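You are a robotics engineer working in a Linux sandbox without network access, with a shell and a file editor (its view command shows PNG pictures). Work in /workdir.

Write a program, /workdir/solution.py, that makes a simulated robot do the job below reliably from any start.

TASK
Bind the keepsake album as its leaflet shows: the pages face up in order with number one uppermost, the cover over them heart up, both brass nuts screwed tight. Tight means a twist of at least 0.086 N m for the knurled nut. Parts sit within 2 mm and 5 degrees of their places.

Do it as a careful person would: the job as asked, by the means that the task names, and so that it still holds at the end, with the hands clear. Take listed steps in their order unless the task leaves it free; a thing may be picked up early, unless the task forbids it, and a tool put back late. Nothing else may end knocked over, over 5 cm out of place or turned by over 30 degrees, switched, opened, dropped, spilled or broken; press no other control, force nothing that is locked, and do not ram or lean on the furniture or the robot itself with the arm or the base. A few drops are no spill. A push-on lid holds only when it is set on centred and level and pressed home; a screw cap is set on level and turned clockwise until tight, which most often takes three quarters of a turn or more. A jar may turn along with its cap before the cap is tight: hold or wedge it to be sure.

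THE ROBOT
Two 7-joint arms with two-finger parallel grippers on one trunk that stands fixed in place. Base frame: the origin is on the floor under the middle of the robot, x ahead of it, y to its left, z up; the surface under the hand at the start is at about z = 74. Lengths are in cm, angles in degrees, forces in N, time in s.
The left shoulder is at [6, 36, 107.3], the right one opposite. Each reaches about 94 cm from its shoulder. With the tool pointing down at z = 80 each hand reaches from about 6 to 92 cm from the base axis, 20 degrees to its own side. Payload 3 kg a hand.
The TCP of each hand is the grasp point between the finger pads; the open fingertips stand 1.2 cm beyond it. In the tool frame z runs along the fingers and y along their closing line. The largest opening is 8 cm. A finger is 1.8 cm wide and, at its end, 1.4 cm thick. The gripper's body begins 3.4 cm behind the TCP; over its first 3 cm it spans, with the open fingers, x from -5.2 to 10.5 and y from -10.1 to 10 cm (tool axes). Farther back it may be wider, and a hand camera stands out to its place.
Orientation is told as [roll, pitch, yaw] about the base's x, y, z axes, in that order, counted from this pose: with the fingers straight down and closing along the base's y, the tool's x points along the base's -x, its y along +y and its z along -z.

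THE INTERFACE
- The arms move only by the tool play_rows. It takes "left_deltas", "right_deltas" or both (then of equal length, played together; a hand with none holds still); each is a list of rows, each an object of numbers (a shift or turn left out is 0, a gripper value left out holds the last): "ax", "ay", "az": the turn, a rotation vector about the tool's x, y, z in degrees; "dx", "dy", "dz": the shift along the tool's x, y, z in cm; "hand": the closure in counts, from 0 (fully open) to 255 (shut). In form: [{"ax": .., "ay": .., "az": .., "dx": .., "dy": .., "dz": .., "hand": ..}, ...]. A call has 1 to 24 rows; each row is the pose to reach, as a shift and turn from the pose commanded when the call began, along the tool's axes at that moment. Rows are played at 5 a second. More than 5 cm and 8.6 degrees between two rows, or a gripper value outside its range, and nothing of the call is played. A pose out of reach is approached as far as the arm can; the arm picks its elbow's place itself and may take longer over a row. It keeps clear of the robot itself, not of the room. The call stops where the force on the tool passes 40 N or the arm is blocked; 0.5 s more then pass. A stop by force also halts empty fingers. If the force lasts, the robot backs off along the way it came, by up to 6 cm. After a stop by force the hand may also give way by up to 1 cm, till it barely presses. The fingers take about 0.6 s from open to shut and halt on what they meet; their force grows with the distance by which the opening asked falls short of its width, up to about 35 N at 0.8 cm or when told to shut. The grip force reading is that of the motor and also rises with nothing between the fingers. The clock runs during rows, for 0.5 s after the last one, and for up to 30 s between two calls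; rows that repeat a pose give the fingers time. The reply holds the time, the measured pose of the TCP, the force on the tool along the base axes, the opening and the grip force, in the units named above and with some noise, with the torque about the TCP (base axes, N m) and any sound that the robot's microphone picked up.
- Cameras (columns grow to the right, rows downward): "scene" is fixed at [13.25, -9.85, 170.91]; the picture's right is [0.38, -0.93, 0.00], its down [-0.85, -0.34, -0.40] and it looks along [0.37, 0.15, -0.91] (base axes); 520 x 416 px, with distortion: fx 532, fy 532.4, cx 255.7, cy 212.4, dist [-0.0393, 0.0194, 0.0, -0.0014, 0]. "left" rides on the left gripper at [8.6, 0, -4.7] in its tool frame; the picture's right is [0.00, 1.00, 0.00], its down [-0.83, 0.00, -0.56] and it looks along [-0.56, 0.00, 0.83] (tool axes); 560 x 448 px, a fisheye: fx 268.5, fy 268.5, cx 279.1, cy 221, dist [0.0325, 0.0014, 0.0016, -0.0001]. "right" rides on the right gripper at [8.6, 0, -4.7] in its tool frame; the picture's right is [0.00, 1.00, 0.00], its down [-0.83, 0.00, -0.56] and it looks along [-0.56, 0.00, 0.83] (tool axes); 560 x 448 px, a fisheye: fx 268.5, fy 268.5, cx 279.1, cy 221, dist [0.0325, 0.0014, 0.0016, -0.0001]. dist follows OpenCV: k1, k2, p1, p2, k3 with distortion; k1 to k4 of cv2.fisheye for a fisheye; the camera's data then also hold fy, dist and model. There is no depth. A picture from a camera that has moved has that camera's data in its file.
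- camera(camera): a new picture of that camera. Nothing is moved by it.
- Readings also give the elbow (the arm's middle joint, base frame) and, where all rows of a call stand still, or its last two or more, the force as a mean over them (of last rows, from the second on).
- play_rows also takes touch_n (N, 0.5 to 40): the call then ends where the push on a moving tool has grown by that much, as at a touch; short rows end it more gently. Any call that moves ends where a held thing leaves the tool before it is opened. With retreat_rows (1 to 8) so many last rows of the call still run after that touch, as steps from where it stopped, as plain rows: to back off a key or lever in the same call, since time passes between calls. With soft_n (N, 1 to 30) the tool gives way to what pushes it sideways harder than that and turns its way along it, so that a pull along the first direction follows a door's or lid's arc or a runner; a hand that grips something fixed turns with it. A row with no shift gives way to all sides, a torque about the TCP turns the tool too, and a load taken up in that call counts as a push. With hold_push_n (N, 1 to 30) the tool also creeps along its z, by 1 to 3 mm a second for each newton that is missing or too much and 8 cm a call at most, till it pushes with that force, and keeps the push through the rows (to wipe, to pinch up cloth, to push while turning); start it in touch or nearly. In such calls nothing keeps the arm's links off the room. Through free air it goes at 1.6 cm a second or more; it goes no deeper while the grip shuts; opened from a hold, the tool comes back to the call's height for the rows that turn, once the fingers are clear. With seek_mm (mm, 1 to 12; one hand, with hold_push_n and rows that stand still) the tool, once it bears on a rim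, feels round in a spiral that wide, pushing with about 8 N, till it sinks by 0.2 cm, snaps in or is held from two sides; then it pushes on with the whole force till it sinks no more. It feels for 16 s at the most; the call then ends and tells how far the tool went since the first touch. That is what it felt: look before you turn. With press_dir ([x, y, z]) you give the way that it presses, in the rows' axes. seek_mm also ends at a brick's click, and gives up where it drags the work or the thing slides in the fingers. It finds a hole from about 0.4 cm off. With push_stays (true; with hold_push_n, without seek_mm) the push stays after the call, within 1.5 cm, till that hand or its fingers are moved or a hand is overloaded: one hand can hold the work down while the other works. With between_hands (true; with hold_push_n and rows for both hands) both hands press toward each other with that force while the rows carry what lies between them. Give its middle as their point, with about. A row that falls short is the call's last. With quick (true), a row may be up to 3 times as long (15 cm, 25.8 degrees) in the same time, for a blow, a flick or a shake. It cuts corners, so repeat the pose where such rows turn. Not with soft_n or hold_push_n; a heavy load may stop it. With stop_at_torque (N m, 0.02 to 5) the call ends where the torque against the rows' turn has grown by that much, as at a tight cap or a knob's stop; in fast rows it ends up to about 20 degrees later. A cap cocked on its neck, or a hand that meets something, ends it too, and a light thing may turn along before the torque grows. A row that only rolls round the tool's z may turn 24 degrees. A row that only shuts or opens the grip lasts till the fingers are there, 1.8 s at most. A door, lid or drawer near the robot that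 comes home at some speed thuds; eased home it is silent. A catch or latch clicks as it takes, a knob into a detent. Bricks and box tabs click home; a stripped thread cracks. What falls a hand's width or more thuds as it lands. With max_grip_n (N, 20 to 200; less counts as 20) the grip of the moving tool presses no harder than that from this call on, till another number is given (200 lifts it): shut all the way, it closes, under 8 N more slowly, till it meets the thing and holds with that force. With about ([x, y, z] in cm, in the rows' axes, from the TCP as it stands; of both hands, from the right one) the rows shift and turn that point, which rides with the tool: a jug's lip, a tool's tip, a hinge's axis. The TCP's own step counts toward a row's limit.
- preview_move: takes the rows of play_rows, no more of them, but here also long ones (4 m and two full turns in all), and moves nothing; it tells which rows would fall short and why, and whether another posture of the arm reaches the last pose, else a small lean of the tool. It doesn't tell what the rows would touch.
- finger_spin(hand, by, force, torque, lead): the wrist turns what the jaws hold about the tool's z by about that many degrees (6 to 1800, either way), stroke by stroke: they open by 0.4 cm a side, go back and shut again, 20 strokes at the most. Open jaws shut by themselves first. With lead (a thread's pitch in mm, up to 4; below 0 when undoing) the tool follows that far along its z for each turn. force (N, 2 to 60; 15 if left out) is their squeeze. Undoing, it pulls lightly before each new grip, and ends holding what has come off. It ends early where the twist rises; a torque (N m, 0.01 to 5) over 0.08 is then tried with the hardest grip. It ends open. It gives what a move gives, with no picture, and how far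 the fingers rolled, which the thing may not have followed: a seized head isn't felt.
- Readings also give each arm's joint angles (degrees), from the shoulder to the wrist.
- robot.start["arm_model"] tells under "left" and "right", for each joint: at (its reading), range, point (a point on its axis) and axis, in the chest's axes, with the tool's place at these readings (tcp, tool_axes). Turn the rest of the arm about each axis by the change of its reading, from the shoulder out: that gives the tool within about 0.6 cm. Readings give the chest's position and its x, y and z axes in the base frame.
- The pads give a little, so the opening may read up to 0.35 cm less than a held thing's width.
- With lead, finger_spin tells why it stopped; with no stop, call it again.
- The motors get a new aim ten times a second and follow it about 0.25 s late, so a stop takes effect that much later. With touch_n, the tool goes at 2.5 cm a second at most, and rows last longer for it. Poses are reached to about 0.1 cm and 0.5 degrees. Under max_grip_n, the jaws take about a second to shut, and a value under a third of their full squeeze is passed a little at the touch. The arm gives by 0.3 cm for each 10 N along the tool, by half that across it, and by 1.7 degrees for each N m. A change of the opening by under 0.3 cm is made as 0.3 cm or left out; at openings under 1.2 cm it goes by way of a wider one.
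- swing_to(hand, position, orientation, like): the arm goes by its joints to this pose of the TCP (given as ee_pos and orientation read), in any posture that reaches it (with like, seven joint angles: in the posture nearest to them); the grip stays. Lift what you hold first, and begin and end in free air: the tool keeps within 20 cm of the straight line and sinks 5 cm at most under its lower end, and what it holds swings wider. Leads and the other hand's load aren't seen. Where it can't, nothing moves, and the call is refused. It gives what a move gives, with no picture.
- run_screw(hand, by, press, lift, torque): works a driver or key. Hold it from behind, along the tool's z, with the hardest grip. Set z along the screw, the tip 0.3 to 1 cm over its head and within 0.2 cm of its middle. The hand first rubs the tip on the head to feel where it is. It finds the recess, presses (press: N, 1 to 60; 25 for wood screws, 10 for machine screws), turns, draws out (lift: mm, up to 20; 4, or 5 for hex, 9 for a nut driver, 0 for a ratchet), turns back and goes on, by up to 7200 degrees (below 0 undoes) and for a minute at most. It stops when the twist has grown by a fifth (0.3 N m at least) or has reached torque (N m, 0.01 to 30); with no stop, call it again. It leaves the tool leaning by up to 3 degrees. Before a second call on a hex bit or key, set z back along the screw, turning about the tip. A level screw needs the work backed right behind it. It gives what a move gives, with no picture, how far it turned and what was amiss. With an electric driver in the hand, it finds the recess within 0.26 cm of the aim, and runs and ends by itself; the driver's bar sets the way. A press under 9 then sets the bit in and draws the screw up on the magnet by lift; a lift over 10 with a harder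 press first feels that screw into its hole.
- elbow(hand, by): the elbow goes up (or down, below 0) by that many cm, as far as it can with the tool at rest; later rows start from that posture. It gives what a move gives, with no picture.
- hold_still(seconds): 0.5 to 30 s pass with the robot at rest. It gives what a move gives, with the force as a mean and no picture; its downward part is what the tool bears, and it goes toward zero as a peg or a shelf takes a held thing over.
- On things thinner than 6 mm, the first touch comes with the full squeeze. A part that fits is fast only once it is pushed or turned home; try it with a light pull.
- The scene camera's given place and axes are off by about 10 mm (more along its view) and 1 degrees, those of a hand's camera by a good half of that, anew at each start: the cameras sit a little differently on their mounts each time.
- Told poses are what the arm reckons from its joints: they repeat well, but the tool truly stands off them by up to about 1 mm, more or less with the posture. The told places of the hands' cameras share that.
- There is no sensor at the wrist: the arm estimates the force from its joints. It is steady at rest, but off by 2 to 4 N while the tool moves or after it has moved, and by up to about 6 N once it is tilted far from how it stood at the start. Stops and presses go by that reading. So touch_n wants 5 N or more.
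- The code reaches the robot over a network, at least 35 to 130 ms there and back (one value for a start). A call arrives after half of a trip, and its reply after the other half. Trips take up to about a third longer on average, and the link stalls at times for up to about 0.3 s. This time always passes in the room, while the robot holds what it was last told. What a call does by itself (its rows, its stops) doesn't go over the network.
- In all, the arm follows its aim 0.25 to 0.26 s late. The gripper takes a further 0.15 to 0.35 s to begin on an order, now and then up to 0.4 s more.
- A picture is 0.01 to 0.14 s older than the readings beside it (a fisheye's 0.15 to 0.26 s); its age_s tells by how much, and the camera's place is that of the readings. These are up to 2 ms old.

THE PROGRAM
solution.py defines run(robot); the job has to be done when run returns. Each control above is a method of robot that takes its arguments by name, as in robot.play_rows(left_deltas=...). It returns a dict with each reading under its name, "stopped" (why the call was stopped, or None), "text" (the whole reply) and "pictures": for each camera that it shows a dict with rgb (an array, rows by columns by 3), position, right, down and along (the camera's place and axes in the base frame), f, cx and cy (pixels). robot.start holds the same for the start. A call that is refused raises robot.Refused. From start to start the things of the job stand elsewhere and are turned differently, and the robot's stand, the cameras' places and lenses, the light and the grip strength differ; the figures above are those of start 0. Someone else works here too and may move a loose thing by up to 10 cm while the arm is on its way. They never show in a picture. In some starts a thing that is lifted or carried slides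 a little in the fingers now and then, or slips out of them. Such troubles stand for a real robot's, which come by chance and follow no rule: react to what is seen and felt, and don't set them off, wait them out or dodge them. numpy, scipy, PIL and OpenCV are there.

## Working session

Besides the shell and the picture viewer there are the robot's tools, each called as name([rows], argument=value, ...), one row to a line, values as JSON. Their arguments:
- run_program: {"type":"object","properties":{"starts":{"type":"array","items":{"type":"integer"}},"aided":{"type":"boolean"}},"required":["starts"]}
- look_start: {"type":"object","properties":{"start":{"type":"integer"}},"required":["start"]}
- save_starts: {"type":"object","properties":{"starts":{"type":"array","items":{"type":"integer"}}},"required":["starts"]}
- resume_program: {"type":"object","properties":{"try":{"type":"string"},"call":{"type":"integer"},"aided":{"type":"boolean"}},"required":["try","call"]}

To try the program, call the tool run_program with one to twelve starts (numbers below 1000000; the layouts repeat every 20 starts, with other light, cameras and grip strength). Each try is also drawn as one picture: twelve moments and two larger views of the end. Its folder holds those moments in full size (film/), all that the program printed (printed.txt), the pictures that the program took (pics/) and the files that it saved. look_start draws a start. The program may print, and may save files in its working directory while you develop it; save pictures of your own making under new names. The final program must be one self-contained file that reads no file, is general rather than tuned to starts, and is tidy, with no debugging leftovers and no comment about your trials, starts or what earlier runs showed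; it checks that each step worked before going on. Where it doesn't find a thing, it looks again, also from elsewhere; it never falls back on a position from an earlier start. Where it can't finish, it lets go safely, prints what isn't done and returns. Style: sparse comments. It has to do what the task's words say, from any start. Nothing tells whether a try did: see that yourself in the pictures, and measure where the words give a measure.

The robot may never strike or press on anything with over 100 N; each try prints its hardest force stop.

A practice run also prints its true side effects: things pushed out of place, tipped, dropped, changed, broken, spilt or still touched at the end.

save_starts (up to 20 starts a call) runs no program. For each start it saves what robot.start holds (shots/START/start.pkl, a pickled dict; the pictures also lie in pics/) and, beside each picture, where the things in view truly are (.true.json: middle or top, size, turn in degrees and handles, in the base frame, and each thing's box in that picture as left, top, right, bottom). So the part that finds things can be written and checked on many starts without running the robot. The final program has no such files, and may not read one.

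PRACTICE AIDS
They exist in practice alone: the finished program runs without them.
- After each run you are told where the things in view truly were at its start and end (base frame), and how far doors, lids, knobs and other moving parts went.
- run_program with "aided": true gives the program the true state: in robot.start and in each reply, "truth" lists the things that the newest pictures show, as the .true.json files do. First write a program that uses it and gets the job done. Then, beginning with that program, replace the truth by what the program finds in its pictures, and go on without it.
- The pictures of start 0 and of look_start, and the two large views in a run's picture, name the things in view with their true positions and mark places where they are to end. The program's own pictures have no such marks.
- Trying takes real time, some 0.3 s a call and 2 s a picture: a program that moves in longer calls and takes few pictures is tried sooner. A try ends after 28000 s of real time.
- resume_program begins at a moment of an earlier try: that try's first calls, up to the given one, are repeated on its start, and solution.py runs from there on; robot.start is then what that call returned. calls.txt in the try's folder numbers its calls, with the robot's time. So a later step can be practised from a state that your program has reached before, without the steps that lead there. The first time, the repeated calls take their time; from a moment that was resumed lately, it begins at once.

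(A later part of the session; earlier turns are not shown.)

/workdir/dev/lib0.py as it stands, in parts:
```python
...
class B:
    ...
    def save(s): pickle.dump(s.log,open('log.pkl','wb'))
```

run_program(starts=[400,401,402,403,404,405,406,407,408,409,410,411])

```text
start 400: the program ran to its end; ended at 826 s after 355 calls; force stops 0; side effects: none; picture: runs/034_start400/film.png
truly, at the start (base frame, cm): page four middle [62.7, -30.6, 76.1], turned -90.0 degrees; page three middle [52.7, 19.4, 76.1], turned -90.0 degrees; page two middle [62.7, 19.4, 76.1], turned -90.0 degrees; page one middle [52.7, -30.6, 76.1], turned -90.0 degrees; front cover middle [42.7, 19.4, 76.1], turned -90.0 degrees; knurled nut middle [35.0, -0.5, 75.5], turned -69.0 degrees; knurled nut middle [44.8, -3.4, 75.5], turned -28.0 degrees; cardboard base middle [71.0, 42.4, 74.5], turned 90.0 degrees; keepsake album leaflet middle [82.7, -8.1, 87.3], turned -94.0 degrees; back cover with posts middle [55.2, -5.6, 76.3], turned -90.0 degrees; keepsake album project board middle [51.2, -5.6, 74.9], turned -90.0 degrees
truly, at the end (base frame, cm): page four middle [55.2, -5.5, 75.6], turned -90.0 degrees; page three middle [55.2, -5.5, 75.9], turned -90.0 degrees; page two middle [55.2, -5.5, 76.2], turned -90.0 degrees; page one middle [55.2, -5.5, 76.6], turned -90.0 degrees; front cover middle [55.2, -5.6, 76.9], turned -90.0 degrees; knurled nut middle [57.1, 0.2, 77.8], turned 27.0 degrees; knurled nut middle [53.3, 0.3, 77.8], turned 69.0 degrees
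The album is bound.

start 401: the program ran to its end; ended at 795 s after 356 calls; force stops 0; side effects: none; picture: runs/034_start401/film.png
truly, at the start (base frame, cm): page four middle [57.7, -20.6, 76.1], turned -90.0 degrees; page three middle [47.7, 29.4, 76.1], turned -90.0 degrees; page two middle [57.7, 29.4, 76.1], turned -90.0 degrees; page one middle [47.7, -20.6, 76.1], turned -90.0 degrees; front cover middle [37.7, 29.4, 76.1], turned -90.0 degrees; knurled nut middle [52.3, -8.5, 75.5], turned -155.0 degrees; knurled nut middle [29.8, -11.3, 75.5], turned 12.0 degrees; keepsake album leaflet middle [78.4, 3.2, 87.3], turned -97.0 degrees; back cover with posts middle [50.2, 4.4, 76.3], turned -90.0 degrees; keepsake album project board middle [46.2, 4.4, 74.9], turned -90.0 degrees; cardboard base middle [72.7, 50.7, 74.5], turned 84.0 degrees
truly, at the end (base frame, cm): page four middle [50.2, 4.4, 75.6], turned -90.0 degrees; page three middle [50.2, 4.4, 75.9], turned -90.0 degrees; page two middle [50.2, 4.5, 76.2], turned -90.0 degrees; page one middle [50.2, 4.5, 76.6], turned -90.0 degrees; front cover middle [50.2, 4.4, 76.9], turned -90.0 degrees; knurled nut middle [48.3, 10.3, 77.8], turned -59.0 degrees; knurled nut middle [52.1, 10.3, 77.8], turned 108.0 degrees
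The album is bound.

start 402: the program ran to its end; ended at 842 s after 375 calls; force stops 0; side effects: none; picture: runs/034_start402/film.png
truly, at the start (base frame, cm): page four middle [57.7, -20.6, 76.1], turned -90.0 degrees; page three middle [47.7, 29.4, 76.1], turned -90.0 degrees; page two middle [57.7, 29.4, 76.1], turned -90.0 degrees; page one middle [47.7, -20.6, 76.1], turned -90.0 degrees; front cover middle [37.7, 29.4, 76.1], turned -90.0 degrees; knurled nut middle [60.3, 4.6, 75.5], turned -167.0 degrees; knurled nut middle [44.0, 9.4, 75.5], turned 101.0 degrees; back cover with posts middle [50.2, 4.4, 76.3], turned -90.0 degrees; keepsake album project board middle [46.2, 4.4, 74.9], turned -90.0 degrees; cardboard base middle [55.9, 54.9, 74.5], turned 102.0 degrees; keepsake album leaflet middle [77.3, 10.7, 87.3], turned -91.0 degrees
truly, at the end (base frame, cm): page four middle [50.2, 4.5, 75.6], turned -90.0 degrees; page three middle [50.2, 4.5, 75.9], turned -90.0 degrees; page two middle [50.2, 4.5, 76.2], turned -90.0 degrees; page one middle [50.2, 4.4, 76.6], turned -90.0 degrees; front cover middle [50.2, 4.4, 76.9], turned -90.0 degrees; knurled nut middle [48.3, 10.3, 77.8], turned -70.0 degrees; knurled nut middle [52.1, 10.3, 77.8], turned -166.0 degrees
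The album is bound.

start 403: the program ran to its end; ended at 854 s after 363 calls; force stops 0; side effects: none; picture: runs/034_start403/film.png
truly, at the start (base frame, cm): page four middle [62.7, -30.6, 76.1], turned -90.0 degrees; page three middle [52.7, 19.4, 76.1], turned -90.0 degrees; page two middle [62.7, 19.4, 76.1], turned -90.0 degrees; page one middle [52.7, -30.6, 76.1], turned -90.0 degrees; front cover middle [42.7, 19.4, 76.1], turned -90.0 degrees; knurled nut middle [41.3, -7.2, 75.5], turned -17.0 degrees; knurled nut middle [36.1, -36.0, 75.5], turned 135.0 degrees; back cover with posts middle [55.2, -5.6, 76.3], turned -90.0 degrees; keepsake album project board middle [51.2, -5.6, 74.9], turned -90.0 degrees; keepsake album leaflet middle [82.2, -10.3, 87.3], turned -88.0 degrees
truly, at the end (base frame, cm): page four middle [55.2, -5.7, 75.6], turned -90.0 degrees; page three middle [55.3, -5.6, 75.9], turned -90.0 degrees; page two middle [55.3, -5.6, 76.2], turned -90.0 degrees; page one middle [55.2, -5.6, 76.6], turned -90.0 degrees; front cover middle [55.3, -5.7, 76.9], turned -90.0 degrees; knurled nut middle [53.4, 0.2, 77.8], turned 77.0 degrees; knurled nut middle [57.2, 0.2, 77.8], turned -129.0 degrees
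The album is bound.

start 404: the program ran to its end; ended at 794 s after 357 calls; force stops 0; side effects: none; picture: runs/034_start404/film.png
truly, at the start (base frame, cm): page four middle [57.7, -25.6, 76.1], turned -90.0 degrees; page three middle [47.7, 24.4, 76.1], turned -90.0 degrees; page two middle [57.7, 24.4, 76.1], turned -90.0 degrees; page one middle [47.7, -25.6, 76.1], turned -90.0 degrees; front cover middle [37.7, 24.4, 76.1], turned -90.0 degrees; knurled nut middle [35.0, -26.1, 75.5], turned 33.0 degrees; knurled nut middle [60.4, -15.3, 75.5], turned -40.0 degrees; back cover with posts middle [50.2, -0.6, 76.3], turned -90.0 degrees; keepsake album project board middle [46.2, -0.6, 74.9], turned -90.0 degrees; keepsake album leaflet middle [78.7, 3.7, 87.3], turned -92.0 degrees
truly, at the end (base frame, cm): page four middle [50.2, -0.6, 75.6], turned -90.0 degrees; page three middle [50.2, -0.6, 75.9], turned -90.0 degrees; page two middle [50.2, -0.6, 76.2], turned -90.0 degrees; page one middle [50.2, -0.7, 76.6], turned -90.0 degrees; front cover middle [50.2, -0.7, 76.9], turned -90.0 degrees; knurled nut middle [52.2, 5.2, 77.8], turned 125.0 degrees; knurled nut middle [48.4, 5.2, 77.8], turned 58.0 degrees
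The album is bound.

start 405: the program ran to its end; ended at 856 s after 375 calls; force stops 0; side effects: none; picture: runs/034_start405/film.png
truly, at the start (base frame, cm): page four middle [57.7, -30.6, 76.1], turned -90.0 degrees; page three middle [47.7, 19.4, 76.1], turned -90.0 degrees; page two middle [57.7, 19.4, 76.1], turned -90.0 degrees; page one middle [47.7, -30.6, 76.1], turned -90.0 degrees; front cover middle [37.7, 19.4, 76.1], turned -90.0 degrees; knurled nut middle [38.7, -12.6, 75.5], turned -30.0 degrees; knurled nut middle [30.8, -11.7, 75.5], turned -74.0 degrees; keepsake album leaflet middle [75.7, 0.4, 87.3], turned -90.0 degrees; cardboard base middle [52.4, 42.9, 74.5], turned 103.0 degrees; back cover with posts middle [50.2, -5.6, 76.3], turned -90.0 degrees; keepsake album project board middle [46.2, -5.6, 74.9], turned -90.0 degrees
truly, at the end (base frame, cm): page four middle [50.2, -5.7, 75.6], turned -91.0 degrees; page three middle [50.2, -5.6, 75.9], turned -90.0 degrees; page two middle [50.2, -5.6, 76.2], turned -90.0 degrees; page one middle [50.2, -5.6, 76.6], turned -90.0 degrees; front cover middle [50.2, -5.6, 76.9], turned -90.0 degrees; knurled nut middle [48.3, 0.2, 77.8], turned 68.0 degrees; knurled nut middle [52.1, 0.2, 77.8], turned 16.0 degrees
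The album is bound.

start 406: the program ran to its end; ended at 819 s after 383 calls; force stops 0; side effects: none; picture: runs/034_start406/film.png
truly, at the start (base frame, cm): page four middle [57.7, -30.6, 76.1], turned -90.0 degrees; page three middle [47.7, 19.4, 76.1], turned -90.0 degrees; page two middle [57.7, 19.4, 76.1], turned -90.0 degrees; page one middle [47.7, -30.6, 76.1], turned -90.0 degrees; front cover middle [37.7, 19.4, 76.1], turned -90.0 degrees; knurled nut middle [37.8, -17.5, 75.5], turned 127.0 degrees; knurled nut middle [28.1, -25.0, 74.9], turned 89.0 degrees; keepsake album leaflet middle [75.8, -8.6, 87.3], turned -91.0 degrees; back cover with posts middle [50.2, -5.6, 76.3], turned -90.0 degrees; keepsake album project board middle [46.2, -5.6, 74.9], turned -90.0 degrees; cardboard base middle [63.6, 43.9, 74.5], turned 102.0 degrees
truly, at the end (base frame, cm): page four middle [50.2, -5.5, 75.6], turned -90.0 degrees; page three middle [50.2, -5.5, 75.9], turned -90.0 degrees; page two middle [50.1, -5.5, 76.2], turned -90.0 degrees; page one middle [50.2, -5.5, 76.6], turned -90.0 degrees; front cover middle [50.2, -5.6, 76.9], turned -90.0 degrees; knurled nut middle [48.3, 0.3, 77.8], turned -138.0 degrees; knurled nut middle [52.1, 0.3, 77.8], turned 73.0 degrees
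The album is bound.

start 407: the program ran to its end; ended at 817 s after 368 calls; force stops 0; side effects: none; picture: runs/034_start407/film.png
truly, at the start (base frame, cm): page four middle [57.7, -30.6, 76.1], turned -90.0 degrees; page three middle [47.7, 19.4, 76.1], turned -90.0 degrees; page two middle [57.7, 19.4, 76.1], turned -90.0 degrees; page one middle [47.7, -30.6, 76.1], turned -90.0 degrees; front cover middle [37.7, 19.4, 76.1], turned -90.0 degrees; knurled nut middle [55.5, -10.9, 75.5], turned 77.0 degrees; knurled nut middle [29.5, -23.1, 75.5], turned 162.0 degrees; back cover with posts middle [50.2, -5.6, 76.3], turned -90.0 degrees; keepsake album leaflet middle [77.2, -7.0, 87.3], turned -94.0 degrees; keepsake album project board middle [46.2, -5.6, 74.9], turned -90.0 degrees; cardboard base middle [70.4, 44.5, 74.5], turned 105.0 degrees
truly, at the end (base frame, cm): page four middle [50.2, -5.6, 75.6], turned -90.0 degrees; page three middle [50.2, -5.6, 75.9], turned -90.0 degrees; page two middle [50.2, -5.6, 76.2], turned -90.0 degrees; page one middle [50.2, -5.6, 76.6], turned -90.0 degrees; front cover middle [50.2, -5.7, 76.9], turned -90.0 degrees; knurled nut middle [52.2, 0.2, 77.8], turned 173.0 degrees; knurled nut middle [48.4, 0.2, 77.8], turned -100.0 degrees
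The album is bound.

start 408: the program ran to its end; ended at 805 s after 380 calls; force stops 0; side effects: none; picture: runs/034_start408/film.png
truly, at the start (base frame, cm): page four middle [57.7, -20.6, 76.1], turned -90.0 degrees; page three middle [47.7, 29.4, 76.1], turned -90.0 degrees; page two middle [57.7, 29.4, 76.1], turned -90.0 degrees; page one middle [47.7, -20.6, 76.1], turned -90.0 degrees; front cover middle [37.7, 29.4, 76.1], turned -90.0 degrees; knurled nut middle [42.5, -5.8, 75.5], turned 26.0 degrees; knurled nut middle [33.5, -1.8, 75.5], turned -172.0 degrees; back cover with posts middle [50.2, 4.4, 76.3], turned -90.0 degrees; keepsake album project board middle [46.2, 4.4, 74.9], turned -90.0 degrees; keepsake album leaflet middle [76.5, 1.8, 87.3], turned -86.0 degrees; cardboard base middle [66.0, 53.6, 74.5], turned 82.0 degrees
truly, at the end (base frame, cm): page four middle [50.2, 4.5, 75.6], turned -90.0 degrees; page three middle [50.2, 4.5, 75.9], turned -90.0 degrees; page two middle [50.2, 4.5, 76.2], turned -90.0 degrees; page one middle [50.2, 4.5, 76.6], turned -90.0 degrees; front cover middle [50.2, 4.5, 76.9], turned -90.0 degrees; knurled nut middle [48.3, 10.3, 77.8], turned 124.0 degrees; knurled nut middle [52.1, 10.3, 77.8], turned -75.0 degrees
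The fingers have lost page three; looking for it.
The album is bound.

start 409: the program ran to its end; ended at 797 s after 359 calls; force stops 0; side effects: none; picture: runs/034_start409/film.png
truly, at the start (base frame, cm): page four middle [57.7, -20.6, 76.1], turned -90.0 degrees; page three middle [47.7, 29.4, 76.1], turned -90.0 degrees; page two middle [57.7, 29.4, 76.1], turned -90.0 degrees; page one middle [47.7, -20.6, 76.1], turned -90.0 degrees; front cover middle [37.7, 29.4, 76.1], turned -90.0 degrees; knurled nut middle [41.4, -26.7, 75.5], turned -171.0 degrees; knurled nut middle [50.8, -10.4, 75.5], turned -85.0 degrees; back cover with posts middle [50.2, 4.4, 76.3], turned -90.0 degrees; keepsake album leaflet middle [79.6, 2.1, 87.3], turned -102.0 degrees; keepsake album project board middle [46.2, 4.4, 74.9], turned -90.0 degrees; cardboard base middle [65.5, 51.4, 74.5], turned 82.0 degrees
truly, at the end (base frame, cm): page four middle [50.3, 4.4, 75.6], turned -90.0 degrees; page three middle [50.3, 4.4, 75.9], turned -90.0 degrees; page two middle [50.3, 4.4, 76.2], turned -90.0 degrees; page one middle [50.3, 4.4, 76.6], turned -90.0 degrees; front cover middle [50.3, 4.4, 76.9], turned -90.0 degrees; knurled nut middle [52.2, 10.2, 77.8], turned -76.0 degrees; knurled nut middle [48.4, 10.2, 77.8], turned 13.0 degrees
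The album is bound.

start 410: the program ran to its end; ended at 796 s after 356 calls; force stops 0; side effects: none; picture: runs/034_start410/film.png
truly, at the start (base frame, cm): page four middle [62.7, -25.6, 76.1], turned -90.0 degrees; page three middle [52.7, 24.4, 76.1], turned -90.0 degrees; page two middle [62.7, 24.4, 76.1], turned -90.0 degrees; page one middle [52.7, -25.6, 76.1], turned -90.0 degrees; front cover middle [42.7, 24.4, 76.1], turned -90.0 degrees; knurled nut middle [40.5, 3.2, 75.5], turned -115.0 degrees; knurled nut middle [38.5, -27.1, 75.5], turned -23.0 degrees; keepsake album leaflet middle [82.8, -9.5, 87.3], turned -87.0 degrees; back cover with posts middle [55.2, -0.6, 76.3], turned -90.0 degrees; keepsake album project board middle [51.2, -0.6, 74.9], turned -90.0 degrees; cardboard base middle [72.3, 47.9, 74.5], turned 72.0 degrees
truly, at the end (base frame, cm): page four middle [55.3, -0.5, 75.6], turned -91.0 degrees; page three middle [55.3, -0.5, 75.9], turned -91.0 degrees; page two middle [55.2, -0.5, 76.2], turned -90.0 degrees; page one middle [55.3, -0.6, 76.6], turned -91.0 degrees; front cover middle [55.2, -0.6, 76.9], turned -90.0 degrees; knurled nut middle [53.3, 5.3, 77.8], turned -17.0 degrees; knurled nut middle [57.1, 5.2, 77.8], turned 73.0 degrees
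The album is bound.

start 411: the program ran to its end; ended at 969 s after 495 calls; force stops 0; side effects: none; picture: runs/034_start411/film.png
truly, at the start (base frame, cm): page four middle [62.7, -30.6, 76.1], turned -90.0 degrees; page three middle [52.7, 19.4, 76.1], turned -90.0 degrees; page two middle [62.7, 19.4, 76.1], turned -90.0 degrees; page one middle [52.7, -30.6, 76.1], turned -90.0 degrees; front cover middle [42.7, 19.4, 76.1], turned -90.0 degrees; knurled nut middle [30.9, 3.0, 74.6], turned 43.0 degrees; knurled nut middle [35.7, -5.3, 75.5], turned -157.0 degrees; keepsake album leaflet middle [82.7, -12.2, 87.3], turned -86.0 degrees; cardboard base middle [70.8, 43.8, 74.5], turned 84.0 degrees; back cover with posts middle [55.2, -5.6, 76.3], turned -90.0 degrees; keepsake album project board middle [51.2, -5.6, 74.9], turned -90.0 degrees
truly, at the end (base frame, cm): page four middle [55.2, -5.5, 75.6], turned -90.0 degrees; page three middle [55.2, -5.5, 75.9], turned -90.0 degrees; page two middle [55.2, -5.5, 76.2], turned -90.0 degrees; page one middle [55.2, -5.5, 76.6], turned -90.0 degrees; front cover middle [55.2, -5.5, 76.9], turned -90.0 degrees; knurled nut middle [57.1, 0.2, 77.8], turned 168.0 degrees; knurled nut middle [53.3, 0.3, 77.8], turned -59.0 degrees
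The fingers have lost page three; looking for it.
The fingers have lost a nut; looking for it.
The fingers have lost a nut; looking for it.
The album is bound.
```

```bash
cd /workdir; python - <<'E'
from PIL import Image
ims=[Image.open(f'runs/034_start{s}/film.png') for s in range(400,412)]
print(ims[0].size)
W=Image.new('RGB',(2000,1200))
for i,im in enumerate(ims):
    W.paste(im.crop((70,600,570,1000)),((i%4)*500,(i//4)*400))
W.save('dev/m034.png')
E
```

```text
(1280, 1000)
```

View /workdir/dev/m034.png

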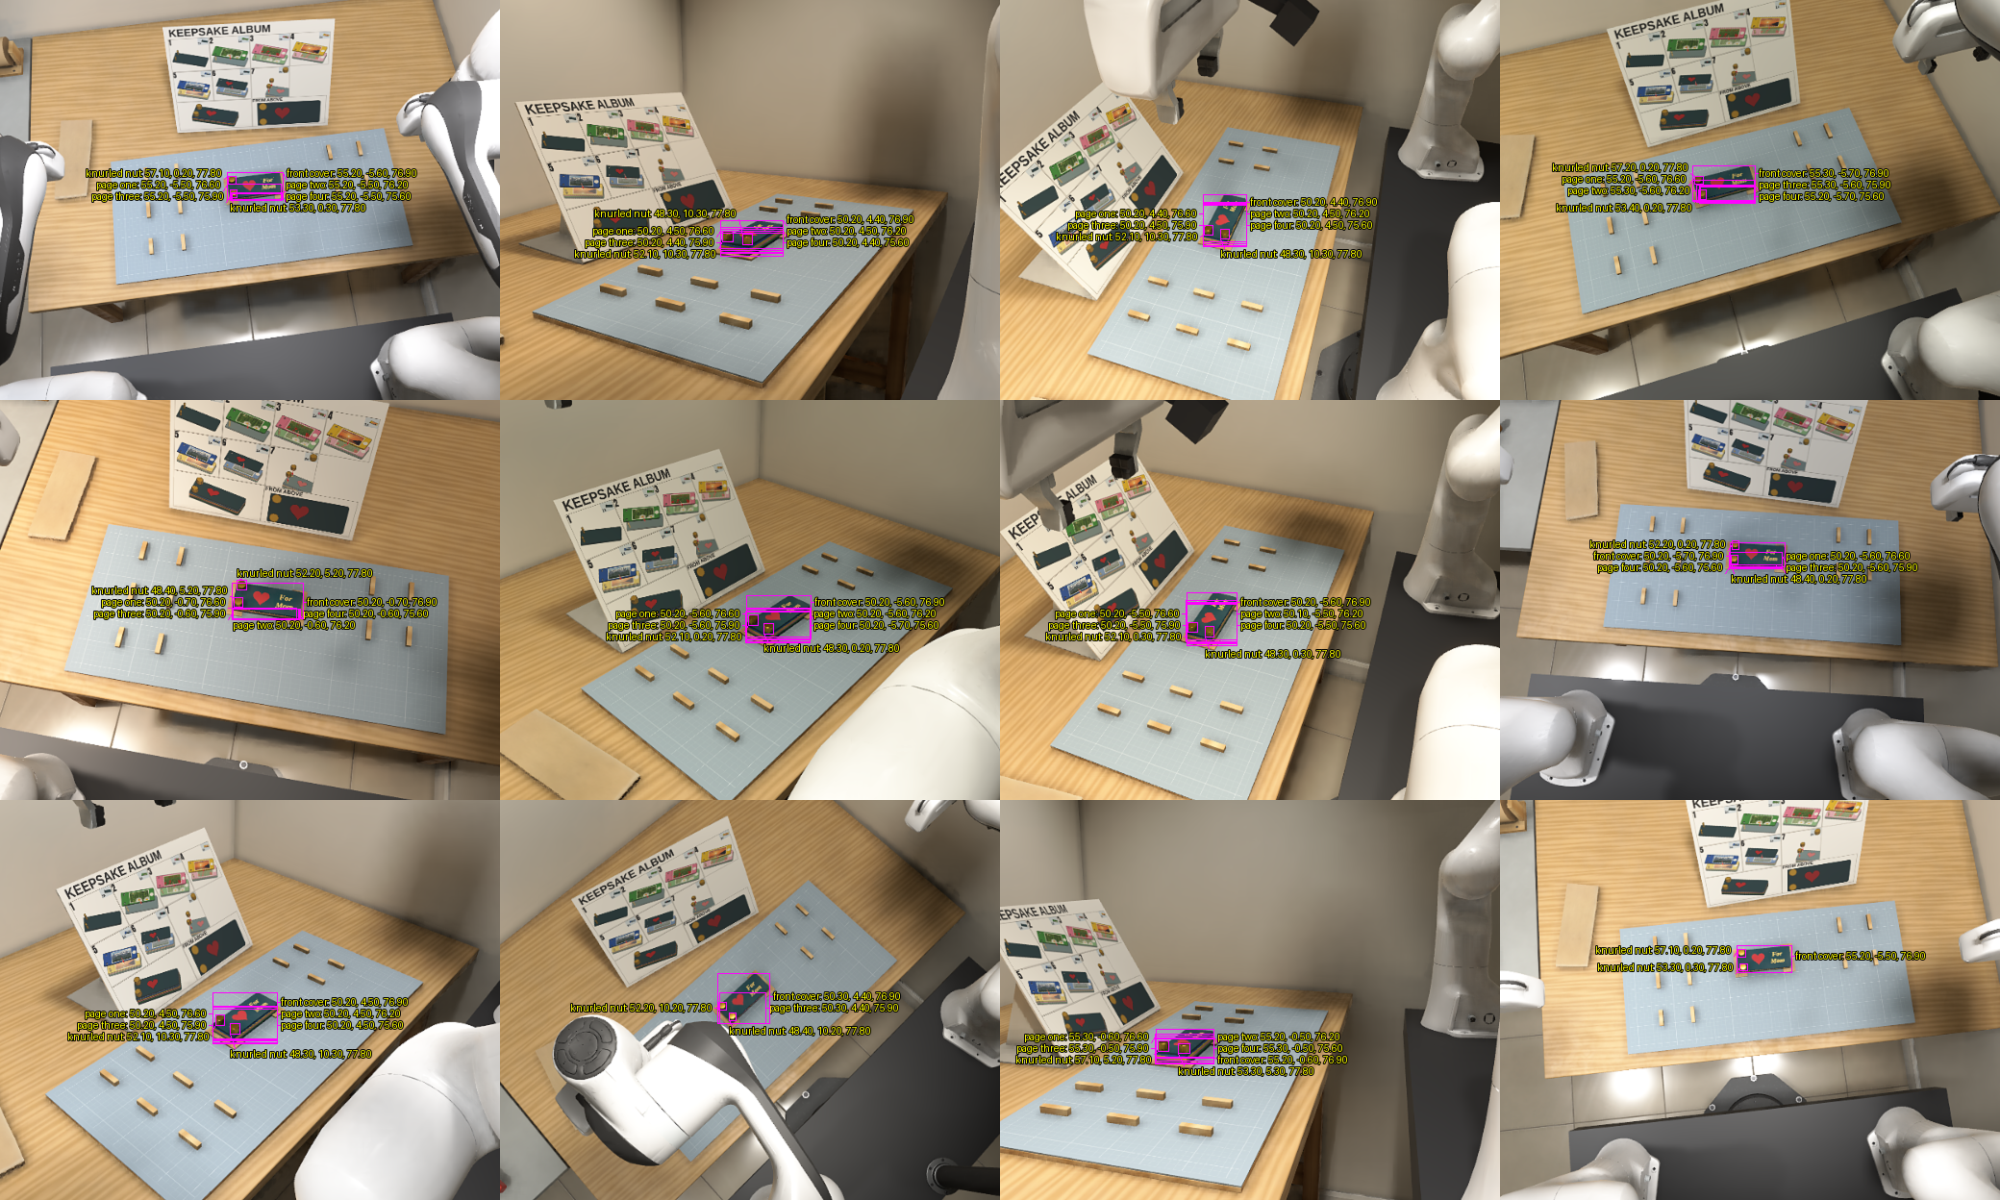

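```bash
cd /workdir; sed -n 420,900p solution.py
```

```text
    keep = view.sees(pose(points))
    if keep.sum() < 8:
        return None
    points, out, tangent = points[keep], out[keep], tangent[keep]
    uv = view.project(pose(points))
    along = unit(view.project(pose(points + 0.01 * tangent)) - uv)
    normal = along[:, ::-1] * [1, -1]
    normal *= np.sign((normal * (view.project(pose(points + 0.01 * out)) - uv)).sum(-1))[:, None]
    steps = np.arange(-2 * reach - 6, 2 * reach + 7) / 2
    line = uv[:, None] + steps[None, :, None] * normal[:, None]
    rgb, own = (np.mean([view.sample(image, line + k * along[:, None]) for k in (-1, 0, 1)], 0)
                for image in (view.rgb, shape.shows(view)))
    slope = np.linalg.norm(gaussian_filter1d(rgb, 1.4, axis=1, order=1), axis=-1)
    n = len(steps)
    step = sum(own[:, 6 - k:n - 6 - k] - own[:, 6 + k:n - 6 + k] for k in range(3, 7)) / 4
    contrast = slope[:, 6:-6] / (rgb[:, 6:-6].mean(-1) + 25)
    return points, uv, normal, slope, contrast * (np.clip(step, 0, 1) + shape.trust)


def find_edges(shape, pose, view, reach):
    found = edge_profiles(shape, pose, view, reach)
    if found is None:
        return None
    points, uv, normal, slope, score = found
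    rows = np.arange(len(points))
    k = score.argmax(1)
    weight = ramp(score[rows, k], 0.003, 0.02)
    k = k + 6
    k = k - 2 + np.stack([slope[rows, k + d] for d in range(-2, 3)], -1).argmax(1)
    a, b, c = (slope[rows, k + d] for d in (-1, 0, 1))
    part = np.clip(0.5 * (c - a) / np.maximum(2 * b - a - c, 1e-6), -1, 1)
    return points, uv + normal * ((k + part - 6) / 2 - reach)[:, None], normal, weight


def fit(shape, start, views, spread, reaches=(8, 5, 3, 2), mount=None):
    """Moves the shape (and the camera's seat, if given) till its outline lies on the views' edges.

    spread is the doubt about start, along and about the shape's own axes.
    """
    doubt = np.array([*spread, *([1.0] * 3 + [1.5] * 3 if mount else [])], float)
    x = np.append(np.zeros(6), mount.offset if mount else [])
    share = 0.0

    def misses(x, edges):
        if mount:
            mount.offset = x[6:]
        pose = start.nudged(x[:6])
        return np.concatenate([((v.project(pose(p)) - uv) * n).sum(-1) for v, (p, uv, n, _) in edges])

    for reach in reaches:
        edges = [(v, find_edges(shape, start.nudged(x[:6]), v, reach)) for v in views]
        edges = [e for e in edges if e[1] is not None]
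        if not edges:
            return Fit(start, 0.0)
        weight = np.concatenate([e[3] for _, e in edges])
        for scale in (max(reach / 2, 0.8), max(reach / 4, 0.5), max(reach / 6, 0.5)):
            miss = misses(x, edges)
            slopes = np.stack([(misses(x + 1e-4 * d, edges) - miss) / 1e-4 for d in np.eye(len(x))], -1)
            w = weight / (1 + (miss / scale) ** 2)
            stiffness = slopes.T @ (slopes * w[:, None]) + np.diag(doubt ** -2)
            x = x - np.linalg.solve(stiffness, slopes.T @ (w * miss) + x / doubt ** 2)
        share = float(np.mean((weight > 0.3) & (np.abs(misses(x, edges)) < 1.0)))
    return Fit(start.nudged(x[:6]), share)


def agreement(shape, pose, views):
    """The share of the outline that lies on edges, with the shape kept where it is."""
    return fit(shape, pose, views, [1e-3] * 6, (2,)).share


def find_sheet(sheet, view, near, reach, yaws):
    """Searches one view around a pose, then fits the outline: level at first, then leaning either way."""
    score, pose = search_sheet(sheet, view, Chart(near.p, reach + 7, near.p[2], 4), heading(near.R[:, 0]) + yaws)
    if score < 0.3:
        return Fit(pose, 0.0)
    best = fit(sheet, pose, [view], (1, 1, 1, 3, 3, 5), (10, 8, 5, 3, 2))
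    for roll, pitch in ((30, 0), (-30, 0), (0, 15), (0, -15)):
        if best.share < 0.6:
            leaning = fit(sheet, pose.nudged([0, 0, 0.7, roll, pitch, 0]), [view], (1, 1, 1, 8, 8, 5), (14, 10, 8, 5, 3, 2))
            best = leaning if leaning.share > 0.6 else best
    return best


def calibrate(sheet, near, views):
    """Learns the camera's seat from views of one sheet at rest. Gives the sheet's fit."""
    mount = views[0].mount
    mount.offset = np.zeros(6)
    found = [(v, find_sheet(sheet, v, near, 4, np.arange(-9, 10, 3))) for v in views]
    found = [(v, v.told.inverse() @ f.pose) for v, f in found if f.share > 0.5]
    if len(found) < len(views) - 1:
        return Fit(near, 0.0)
    corners = [[x, y, 0] for x in (-6, 6) for y in (-2, 2)]

    def misses(x):
        return np.ravel([(v.told.nudged(x[6:]) @ seen)(corners) - near.nudged(x[:6])(corners) for v, seen in found])

    x = least_squares(misses, np.zeros(12), loss="soft_l1", f_scale=0.1).x
    mount.offset = x[6:]
    pose = fit(sheet, near.nudged(x[:6]), views, (1, 1, 1, 3, 3, 5), (5, 3, 2, 2), mount).pose
    return Fit(pose, min(agreement(sheet, pose, [v]) for v in views))


# ---------------------------------------------------------------- nuts in pictures

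def measure_patch(view, pixels, z):
    """A patch's place at height z, its convex outline, and its width and length there."""
    hull = cv2.convexHull(pixels)
    m = cv2.moments(hull)
    ray = view.ray(np.array([m["m10"], m["m01"]]) / max(m["m00"], 1))
    distance = (z - view.camera.p[2]) / min(ray[2], -0.4)
    sides = (np.sort(cv2.minAreaRect(hull)[1]) + 1) * distance / view.focal[0]
    return view.camera.p + distance * ray, hull, sides * (m["m00"] >= 12 and ray[2] < -0.4)


def brass_blobs(view, z):
    """The places at height z and the outlines of brass patches of a nut's size. One of two nuts' size is halved."""
    mask = cv2.morphologyEx(np.uint8(view.brass * (1 - view.left_out) > 0.4), cv2.MORPH_CLOSE, np.ones((3, 3)))
    patches = []
    for contour in cv2.findContours(mask, cv2.RETR_EXTERNAL, cv2.CHAIN_APPROX_NONE)[0]:
        pixels = contour[:, 0]
        patches.append(measure_patch(view, pixels, z))
        width, length = patches[-1][2]
        if 1.5 < width < 2.9 < length < 5.2:
            centred = pixels - pixels.mean(0)
            along = centred @ np.linalg.svd(centred, full_matrices=False)[2][0]
            patches[-1:] = [measure_patch(view, pixels[half], z) for half in (along < 0, along >= 0)]
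    return [(place, hull) for place, hull, (width, length) in patches
            if width > 0.6 and 1.2 < length < 3.3 and view.sees(place)]


def overlap(pose, view, hull):
    outline = cv2.convexHull(np.float32(view.project(pose(Nut.cloud))))
    hull = np.float32(hull)
    common = cv2.intersectConvexConvex(outline, hull)[0]
    return common / (cv2.contourArea(outline) + cv2.contourArea(hull) - common)


def knurling(lying, view):
    """How plainly grooves run along the upper side of a nut that is taken to lie."""
    x, z = np.meshgrid(np.radians(np.arange(-35, 36, 2.0)), np.arange(-0.45, 0.46, 0.03))
    x = x + np.arctan2(*lying.inverse()(view.camera.p)[1::-1])
    light = view.sample(view.light, view.project(lying(np.stack([NUT_R * np.cos(x), NUT_R * np.sin(x), z], -1))))
    along, across = np.gradient(light - cv2.GaussianBlur(light, (0, 0), 3))
    return np.median(np.abs(across)) - np.median(np.abs(along))


def measure_nut(views, near):
    """Fits a standing or a lying nut to views from several places. Its z points up or to either end."""
    hulls, across, places = [], [], []
    for view in views:
        blobs = [b for b in brass_blobs(view, near[2]) if np.linalg.norm(b[0] - near) < 2.2]
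        if not blobs:
            return None
        place, hull = min(blobs, key=lambda b: np.linalg.norm(b[0] - near))
        ray = unit(place - view.camera.p)
        hulls.append(hull)
        across.append(np.eye(3) - np.outer(ray, ray))
        places.append(across[-1] @ place)
    middle = np.linalg.solve(sum(across) + 0.01 * np.eye(3), sum(places) + 0.01 * near)

    def match(pose):
        return np.mean([overlap(pose, view, hull) for view, hull in zip(views, hulls)])

    lying = max((Pose(turn(UP * a) @ turn([0, 90, 0]), middle) for a in range(0, 180, 10)), key=match)
    lying = fit(NUT, lying, views, (0.3, 0.3, 0.3, 8, 3, 0.01), (7, 4, 3, 2))
    standing = fit(NUT_TOP, Pose(np.eye(3), middle), views, (0.3, 0.3, 0.3, 0.3, 0.3, 0.01), (7, 4, 3, 2))
    grooves = np.median([knurling(lying.pose, view) for view in views])
    evidence = match(lying.pose) - match(standing.pose) + 0.3 * (lying.share - standing.share) + 20 * (grooves - 0.007)
    best = lying if evidence > 0 else standing
    return best.pose if match(best.pose) > 0.55 and best.share > 0.4 else None


def hole_contrast(pose, view):
    """How much darker than its rim the middle of the end that faces the camera is."""
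    end = np.sign(pose.inverse()(view.camera.p)[2]) * NUT_HEIGHT / 2
    rings = pose(np.array([ring(r, end, 24) for r in (0.05, 0.13, 0.21, 0.44, 0.52, 0.6)]))
    light = view.sample(view.light, view.project(rings))
    inside, outside = light[:3].mean(0), light[3:].mean(0)
    expected = outside.mean() + (outside - np.roll(outside, 12)) / 8
    return np.sort(expected - inside)[-10:].mean()


def closed_end(pose, views):
    """The direction of the nut's closed end, from the views that face one of its ends best."""
    axis = pose.R[:, 2]
    facing = np.array([axis @ unit(view.camera.p - pose.p) for view in views])
    useful = np.flatnonzero(np.abs(facing) > 0.6 * np.abs(facing).max())
    votes = [facing[k] * np.clip(0.22 - hole_contrast(pose, views[k]), -0.3, 0.3) for k in useful]
    return axis if sum(votes) > 0 else -axis


# ---------------------------------------------------------------- arms

class Arm:
    def __init__(self, robot, side, readings):
        self.robot, self.side, self.readings = robot, side, readings
        self.sign = 1 if side == "left" else -1
        self.model = {k: np.array(v, float) for k, v in robot.start["arm_model"][side].items()}
        self.chest = Pose(np.array(readings["chest axes"]).T, np.array(readings["chest position"]))
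        self.shoulder = self.chest(self.model["point"][0])
        self.mount = Mount(self.tool.inverse() @ told_pose(robot.start["pictures"][side]))
        self.mat = TABLE_GUESS + MAT_THICK
        self.aim = self.tool
        self.home = None
        self.calibrated = self.parked = False

    def read(self, name):
        return np.array(self.readings[f"{self.side}_{name}"], float)

    @property
    def tool(self):
        roll, pitch, yaw = self.read("orientation")
        return Pose(tool_axes(yaw, pitch, roll), self.read("ee_pos"))

    @property
    def opening(self):
        return float(self.read("width"))

    @property
    def empty(self):
        return self.home is None or self.opening < 0.8

    def call(self, control, **arguments):
        reply = getattr(self.robot, control)(**arguments)
        self.readings.update(reply)
        if reply["stopped"]:
            self.aim = self.tool
        return reply

    def look(self):
        self.call("hold_still", seconds=0.5)
        self.aim = self.tool
        return View(self.robot.camera(camera=self.side)["pictures"][self.side], self.mount, self.opening)

    def forward(self, joints):
        m, pose = self.model, self.chest
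        for R, point in zip(turn(m["axis"] * (joints - m["at"])[:, None]), m["point"]):
            pose = pose @ Pose(R, point - R @ point)
        return pose @ Pose(m["tool_axes"].T, m["tcp"])

    def posture(self, pose):
        """Joint angles for a pose with the elbow as upright as may be, or None."""
        low, high = self.model["range"].T + np.array([[4], [-4]])
        bearing = -self.sign * heading(pose.p - self.shoulder)
        wrist = wrap(bearing + self.sign * yaw_of(pose) + 45) - 45
        rest = np.array([bearing, 25, 0, 125, 0, 35, wrist])

        def miss(joints):
            off = pose.inverse() @ self.forward(joints)
            return np.concatenate([off.p * 3, rotvec(off.R), (joints - rest) * [0.02, 0, 0.03, 0, 0.02, 0, 0]])

        for swivel in (0, 25, -25):
            start = np.clip(rest + swivel * np.array([1, 0, -1, 0, 1, 0, 0]), low + 1, high - 1)
            found = least_squares(miss, start, bounds=(low, high), xtol=1e-4, ftol=1e-4, max_nfev=40)
            if np.abs(found.fun[:6]).max() < 0.3:
                return found.x
        return None

    def reaches(self, *poses):
        return all(self.posture(pose) is not None for pose in poses)

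    def play(self, poses, **options):
        """Plays the poses and rests at the last. True unless something stopped the arm."""
        poses, opening = [*poses, poses[-1]], self.opening
        self.parked = False
        for k in range(0, len(poses), 24):
            part = poses[k:k + 24]
            steps = [self.aim.inverse() @ pose for pose in part]
            rows = [dict(zip(("dx", "dy", "dz", "ax", "ay", "az"), map(float, [*s.p, *rotvec(s.R)]))) for s in steps]
            reply = self.call("play_rows", **{f"{self.side}_deltas": rows}, **options)
            if reply["stopped"] or "out of reach" in reply["text"]:
                self.aim = self.tool
                if "left the tool" in reply["text"]:
                    # Left to close, the fingers could catch a post.
                    self.grip(opening + 1.4)
                return False
            self.aim = part[-1]
        return True

    def glide(self, *poses, step=3.5, **options):
        """Straight lines through the poses."""
        path = [self.aim]
        for end in poses:
            start = path[-1]
            shift, spin = end.p - start.p, rotvec(start.R.T @ end.R)
            count = int(max(1, np.ceil(np.linalg.norm(shift) / step), np.ceil(np.linalg.norm(spin) / 7.5)))
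            path += [Pose(start.R @ turn(spin * f), start.p + shift * f) for f in np.arange(1, count + 1) / count]
        return self.play(path[1:], **options)

    def lower(self, pose, step=0.15):
        """Feels its way down to a pose and gives how far short of it a firm touch came."""
        for _ in range(4):
            before = self.tool.p[2]
            if self.glide(pose, step=step, touch_n=7):
                return 0.0
            if before - self.tool.p[2] < 0.12:
                break
        return float(self.tool.p[2] - pose.p[2])

    def rise(self, height):
        """Straight up, also past a slip, till the TCP is at least that far over the mat."""
        for _ in range(2):
            if self.aim.p[2] < self.mat + height:
                self.glide(self.aim.at_height(self.mat + height), step=1.5)

    def swing(self, pose):
        joints = self.posture(pose)
        if joints is None:
            return False
        angles = Rotation.from_matrix(pose.R @ tool_axes(0)).as_euler("xyz", degrees=True)
        try:
            reply = self.call("swing_to", hand=self.side, position=pose.p.tolist(),
                              orientation=angles.tolist(), like=joints.tolist())
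        except self.robot.Refused:
            return False
        self.parked = False
        self.aim = self.tool if reply["stopped"] else pose
        return not reply["stopped"]

    def move(self, pose):
        """Near poses in a line, far ones by the joints, well over the table."""
        if np.linalg.norm(pose.p - self.aim.p) < 14 and np.linalg.norm(rotvec(self.aim.R.T @ pose.R)) < 32:
            return self.glide(pose)
        self.rise(SWING_HEIGHT)
        over = pose.at_height(max(pose.p[2], self.mat + SWING_HEIGHT))
        return self.swing(over) and (over.p[2] == pose.p[2] or self.glide(pose))

    def carry(self, pose, height):
        """Takes a held thing low over the table to above a pose."""
        over = pose.at_height(max(pose.p[2], self.mat + height))
        joints = self.posture(over)
        if joints is None:
            return False
        self.rise(height)
        if self.empty:
            return False
        if abs(joints[6] - self.read("joint angles")[6]) > 150:
            return self.move(over)
        return self.glide(over, step=2.5)

    def park(self):
        if not self.parked:
            self.rise(SWING_HEIGHT)
            self.parked = self.swing(tool_pose(self.shoulder + [34, 0, 20], 0))

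    def grip(self, opening, force=GENTLE_GRIP):
        row = {"hand": float(np.clip(255 * (1 - opening / 8), 0, 255))}
        self.home = None
        return not self.call("play_rows", **{f"{self.side}_deltas": [row] * 2}, max_grip_n=force)["stopped"]

    def holds(self, width):
        return not self.empty and abs(self.opening - width + 0.08) < 0.3

    def take(self, width):
        if self.grip(0):
            self.home = self.aim
        return self.holds(width)

    def put_back(self):
        """Sets what is still held down where it belongs, and lets go."""
        if self.home is None:
            return
        home = self.home
        if self.carry(home, CARRY_HEIGHT) and self.glide(home.shifted(UP * 1.2), step=1.5):
            self.lower(home)
        self.grip(self.opening + 1.6)

    def spin(self, by, torque):
        """Turns a nut with the fingers. True if the twist rose to the torque."""
        reply = self.call("finger_spin", hand=self.side, by=by, lead=float(np.copysign(10 * PITCH, by)), torque=torque, force=15)
        self.aim = self.tool
        return "twist" in (reply["stopped"] or "")


# ---------------------------------------------------------------- the job

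def over(sheet_pose, x, height):
    """The tool over a sheet, closing across it, with the camera toward the holes."""
    return sheet_pose @ Pose(FLIP, np.array([x, 0.0, height]))


def levelled(pose):
    return level_pose(*pose.p, heading(pose.R[:, 0]))


def with_axis(pose, z):
    z = unit(z)
    x = unit(np.cross([0, 1, 0] if abs(z[1]) < 0.7 else [1, 0, 0], z))
    return Pose(np.stack([x, np.cross(z, x), z], -1), pose.p)


def lies(nut):
    return 45 < nut.tilt < 135


def middle_height(nut):
    return NUT_R if lies(nut) else NUT_HEIGHT / 2


def finger_drop(pitch):
    """How far the fingertips hang under the TCP."""
    return TIP * np.cos(np.radians(pitch)) + 0.9 * abs(np.sin(np.radians(pitch)))


def crowding(chart, blocked, tool, inner, opening):
    """How much of the ground that the fingers sweep in closing is taken."""
    x, y = np.meshgrid(np.linspace(-1.1, 1.1, 12), np.linspace(inner, opening / 2 + 1.6, 14))
    return sum(chart.read(blocked, tool(np.stack([x, s * y, np.full(x.shape, TIP)], -1))).mean() for s in (1, -1))


def freest_grasp(chart, blocked, pose):
    """The crowding, the place along a sheet and the opening of the best grasp across it."""
    def cost(x, opening):
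        return crowding(chart, blocked, over(pose, x, 0), 3.3, opening) + 0.04 * abs(x) + 0.2 * (x < 0) + (7.4 - opening) / 15

    return min((cost(x, opening), x, opening) for x, opening in product(range(-5, 6), (7.4, 6.4)))


class Job:
    def __init__(self, robot):
        readings = dict(robot.start)
        self.left, self.right = self.arms = [Arm(robot, side, readings) for side in HANDS]
        self.places, self.scores, self.homes = {}, {}, {}
        self.album, self.album_lost = None, False
        self.stack, self.tight, self.blocked_places = [], [], []
        self.spots, self.rejected, self.bad_grasps = [], [], []
        self.album_clear = True
        self.misses = 0

    @property
    def stack_height(self):
        return sum(sheet.thick for sheet in self.stack)

    @property
    def yaw(self):
        """The tool's yaw that has the camera toward the robot, square to the album."""
        return wrap(heading(self.album.R[:, 0]) % 180 - 90)

    @property
    def stray(self):
        """A level shift that is another after each miss, so that no look is repeated."""
        return turn(UP * 137 * self.misses)[:, 0] * (self.misses > 0)

    def beside(self, depth, left):
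        """A point by the album; depth counts toward the leaflet."""
        return self.album.p + turn(UP * self.yaw) @ [depth, left, 0]

    def depth(self, point):
        return (point - self.album.p) @ turn(UP * self.yaw)[:, 0]

    def on_album(self, points):
        return (np.abs(self.album.inverse()(points)[..., :2]) < [HALF_LENGTH + 0.3, HALF_WIDTH + 0.3]).all(-1)

    def free(self, arm):
        for other in self.arms:
            if other is not arm:
                other.park()
        return arm

    def use(self, arm):
        if not self.free(arm).calibrated:
            self.calibrate(arm)
            self.free(arm)
        return arm

    # ------------------------------------------------------------ looking round

    def overview(self, arm, point, height, yaw):
        arm.move(tool_pose(point, yaw).at_height(arm.mat + height))
        return arm.look()

    def note_sheets(self, view, sheets):
        chart = Chart((50, 0), np.array([27, 52]), TABLE_GUESS + 2, 3)
        for sheet in sheets:
            score, pose = search_sheet(sheet, view, chart, range(0, 360, 10))
            score -= 0.005 * np.linalg.norm((pose.p - view.camera.p)[:2])
            on_leaflet = self.album and self.depth(pose.p) > 15
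            if score > max(0.35, self.scores.get(sheet, 0)) and not on_leaflet:
                self.scores[sheet], self.places[sheet] = score, pose

    def survey(self):
```

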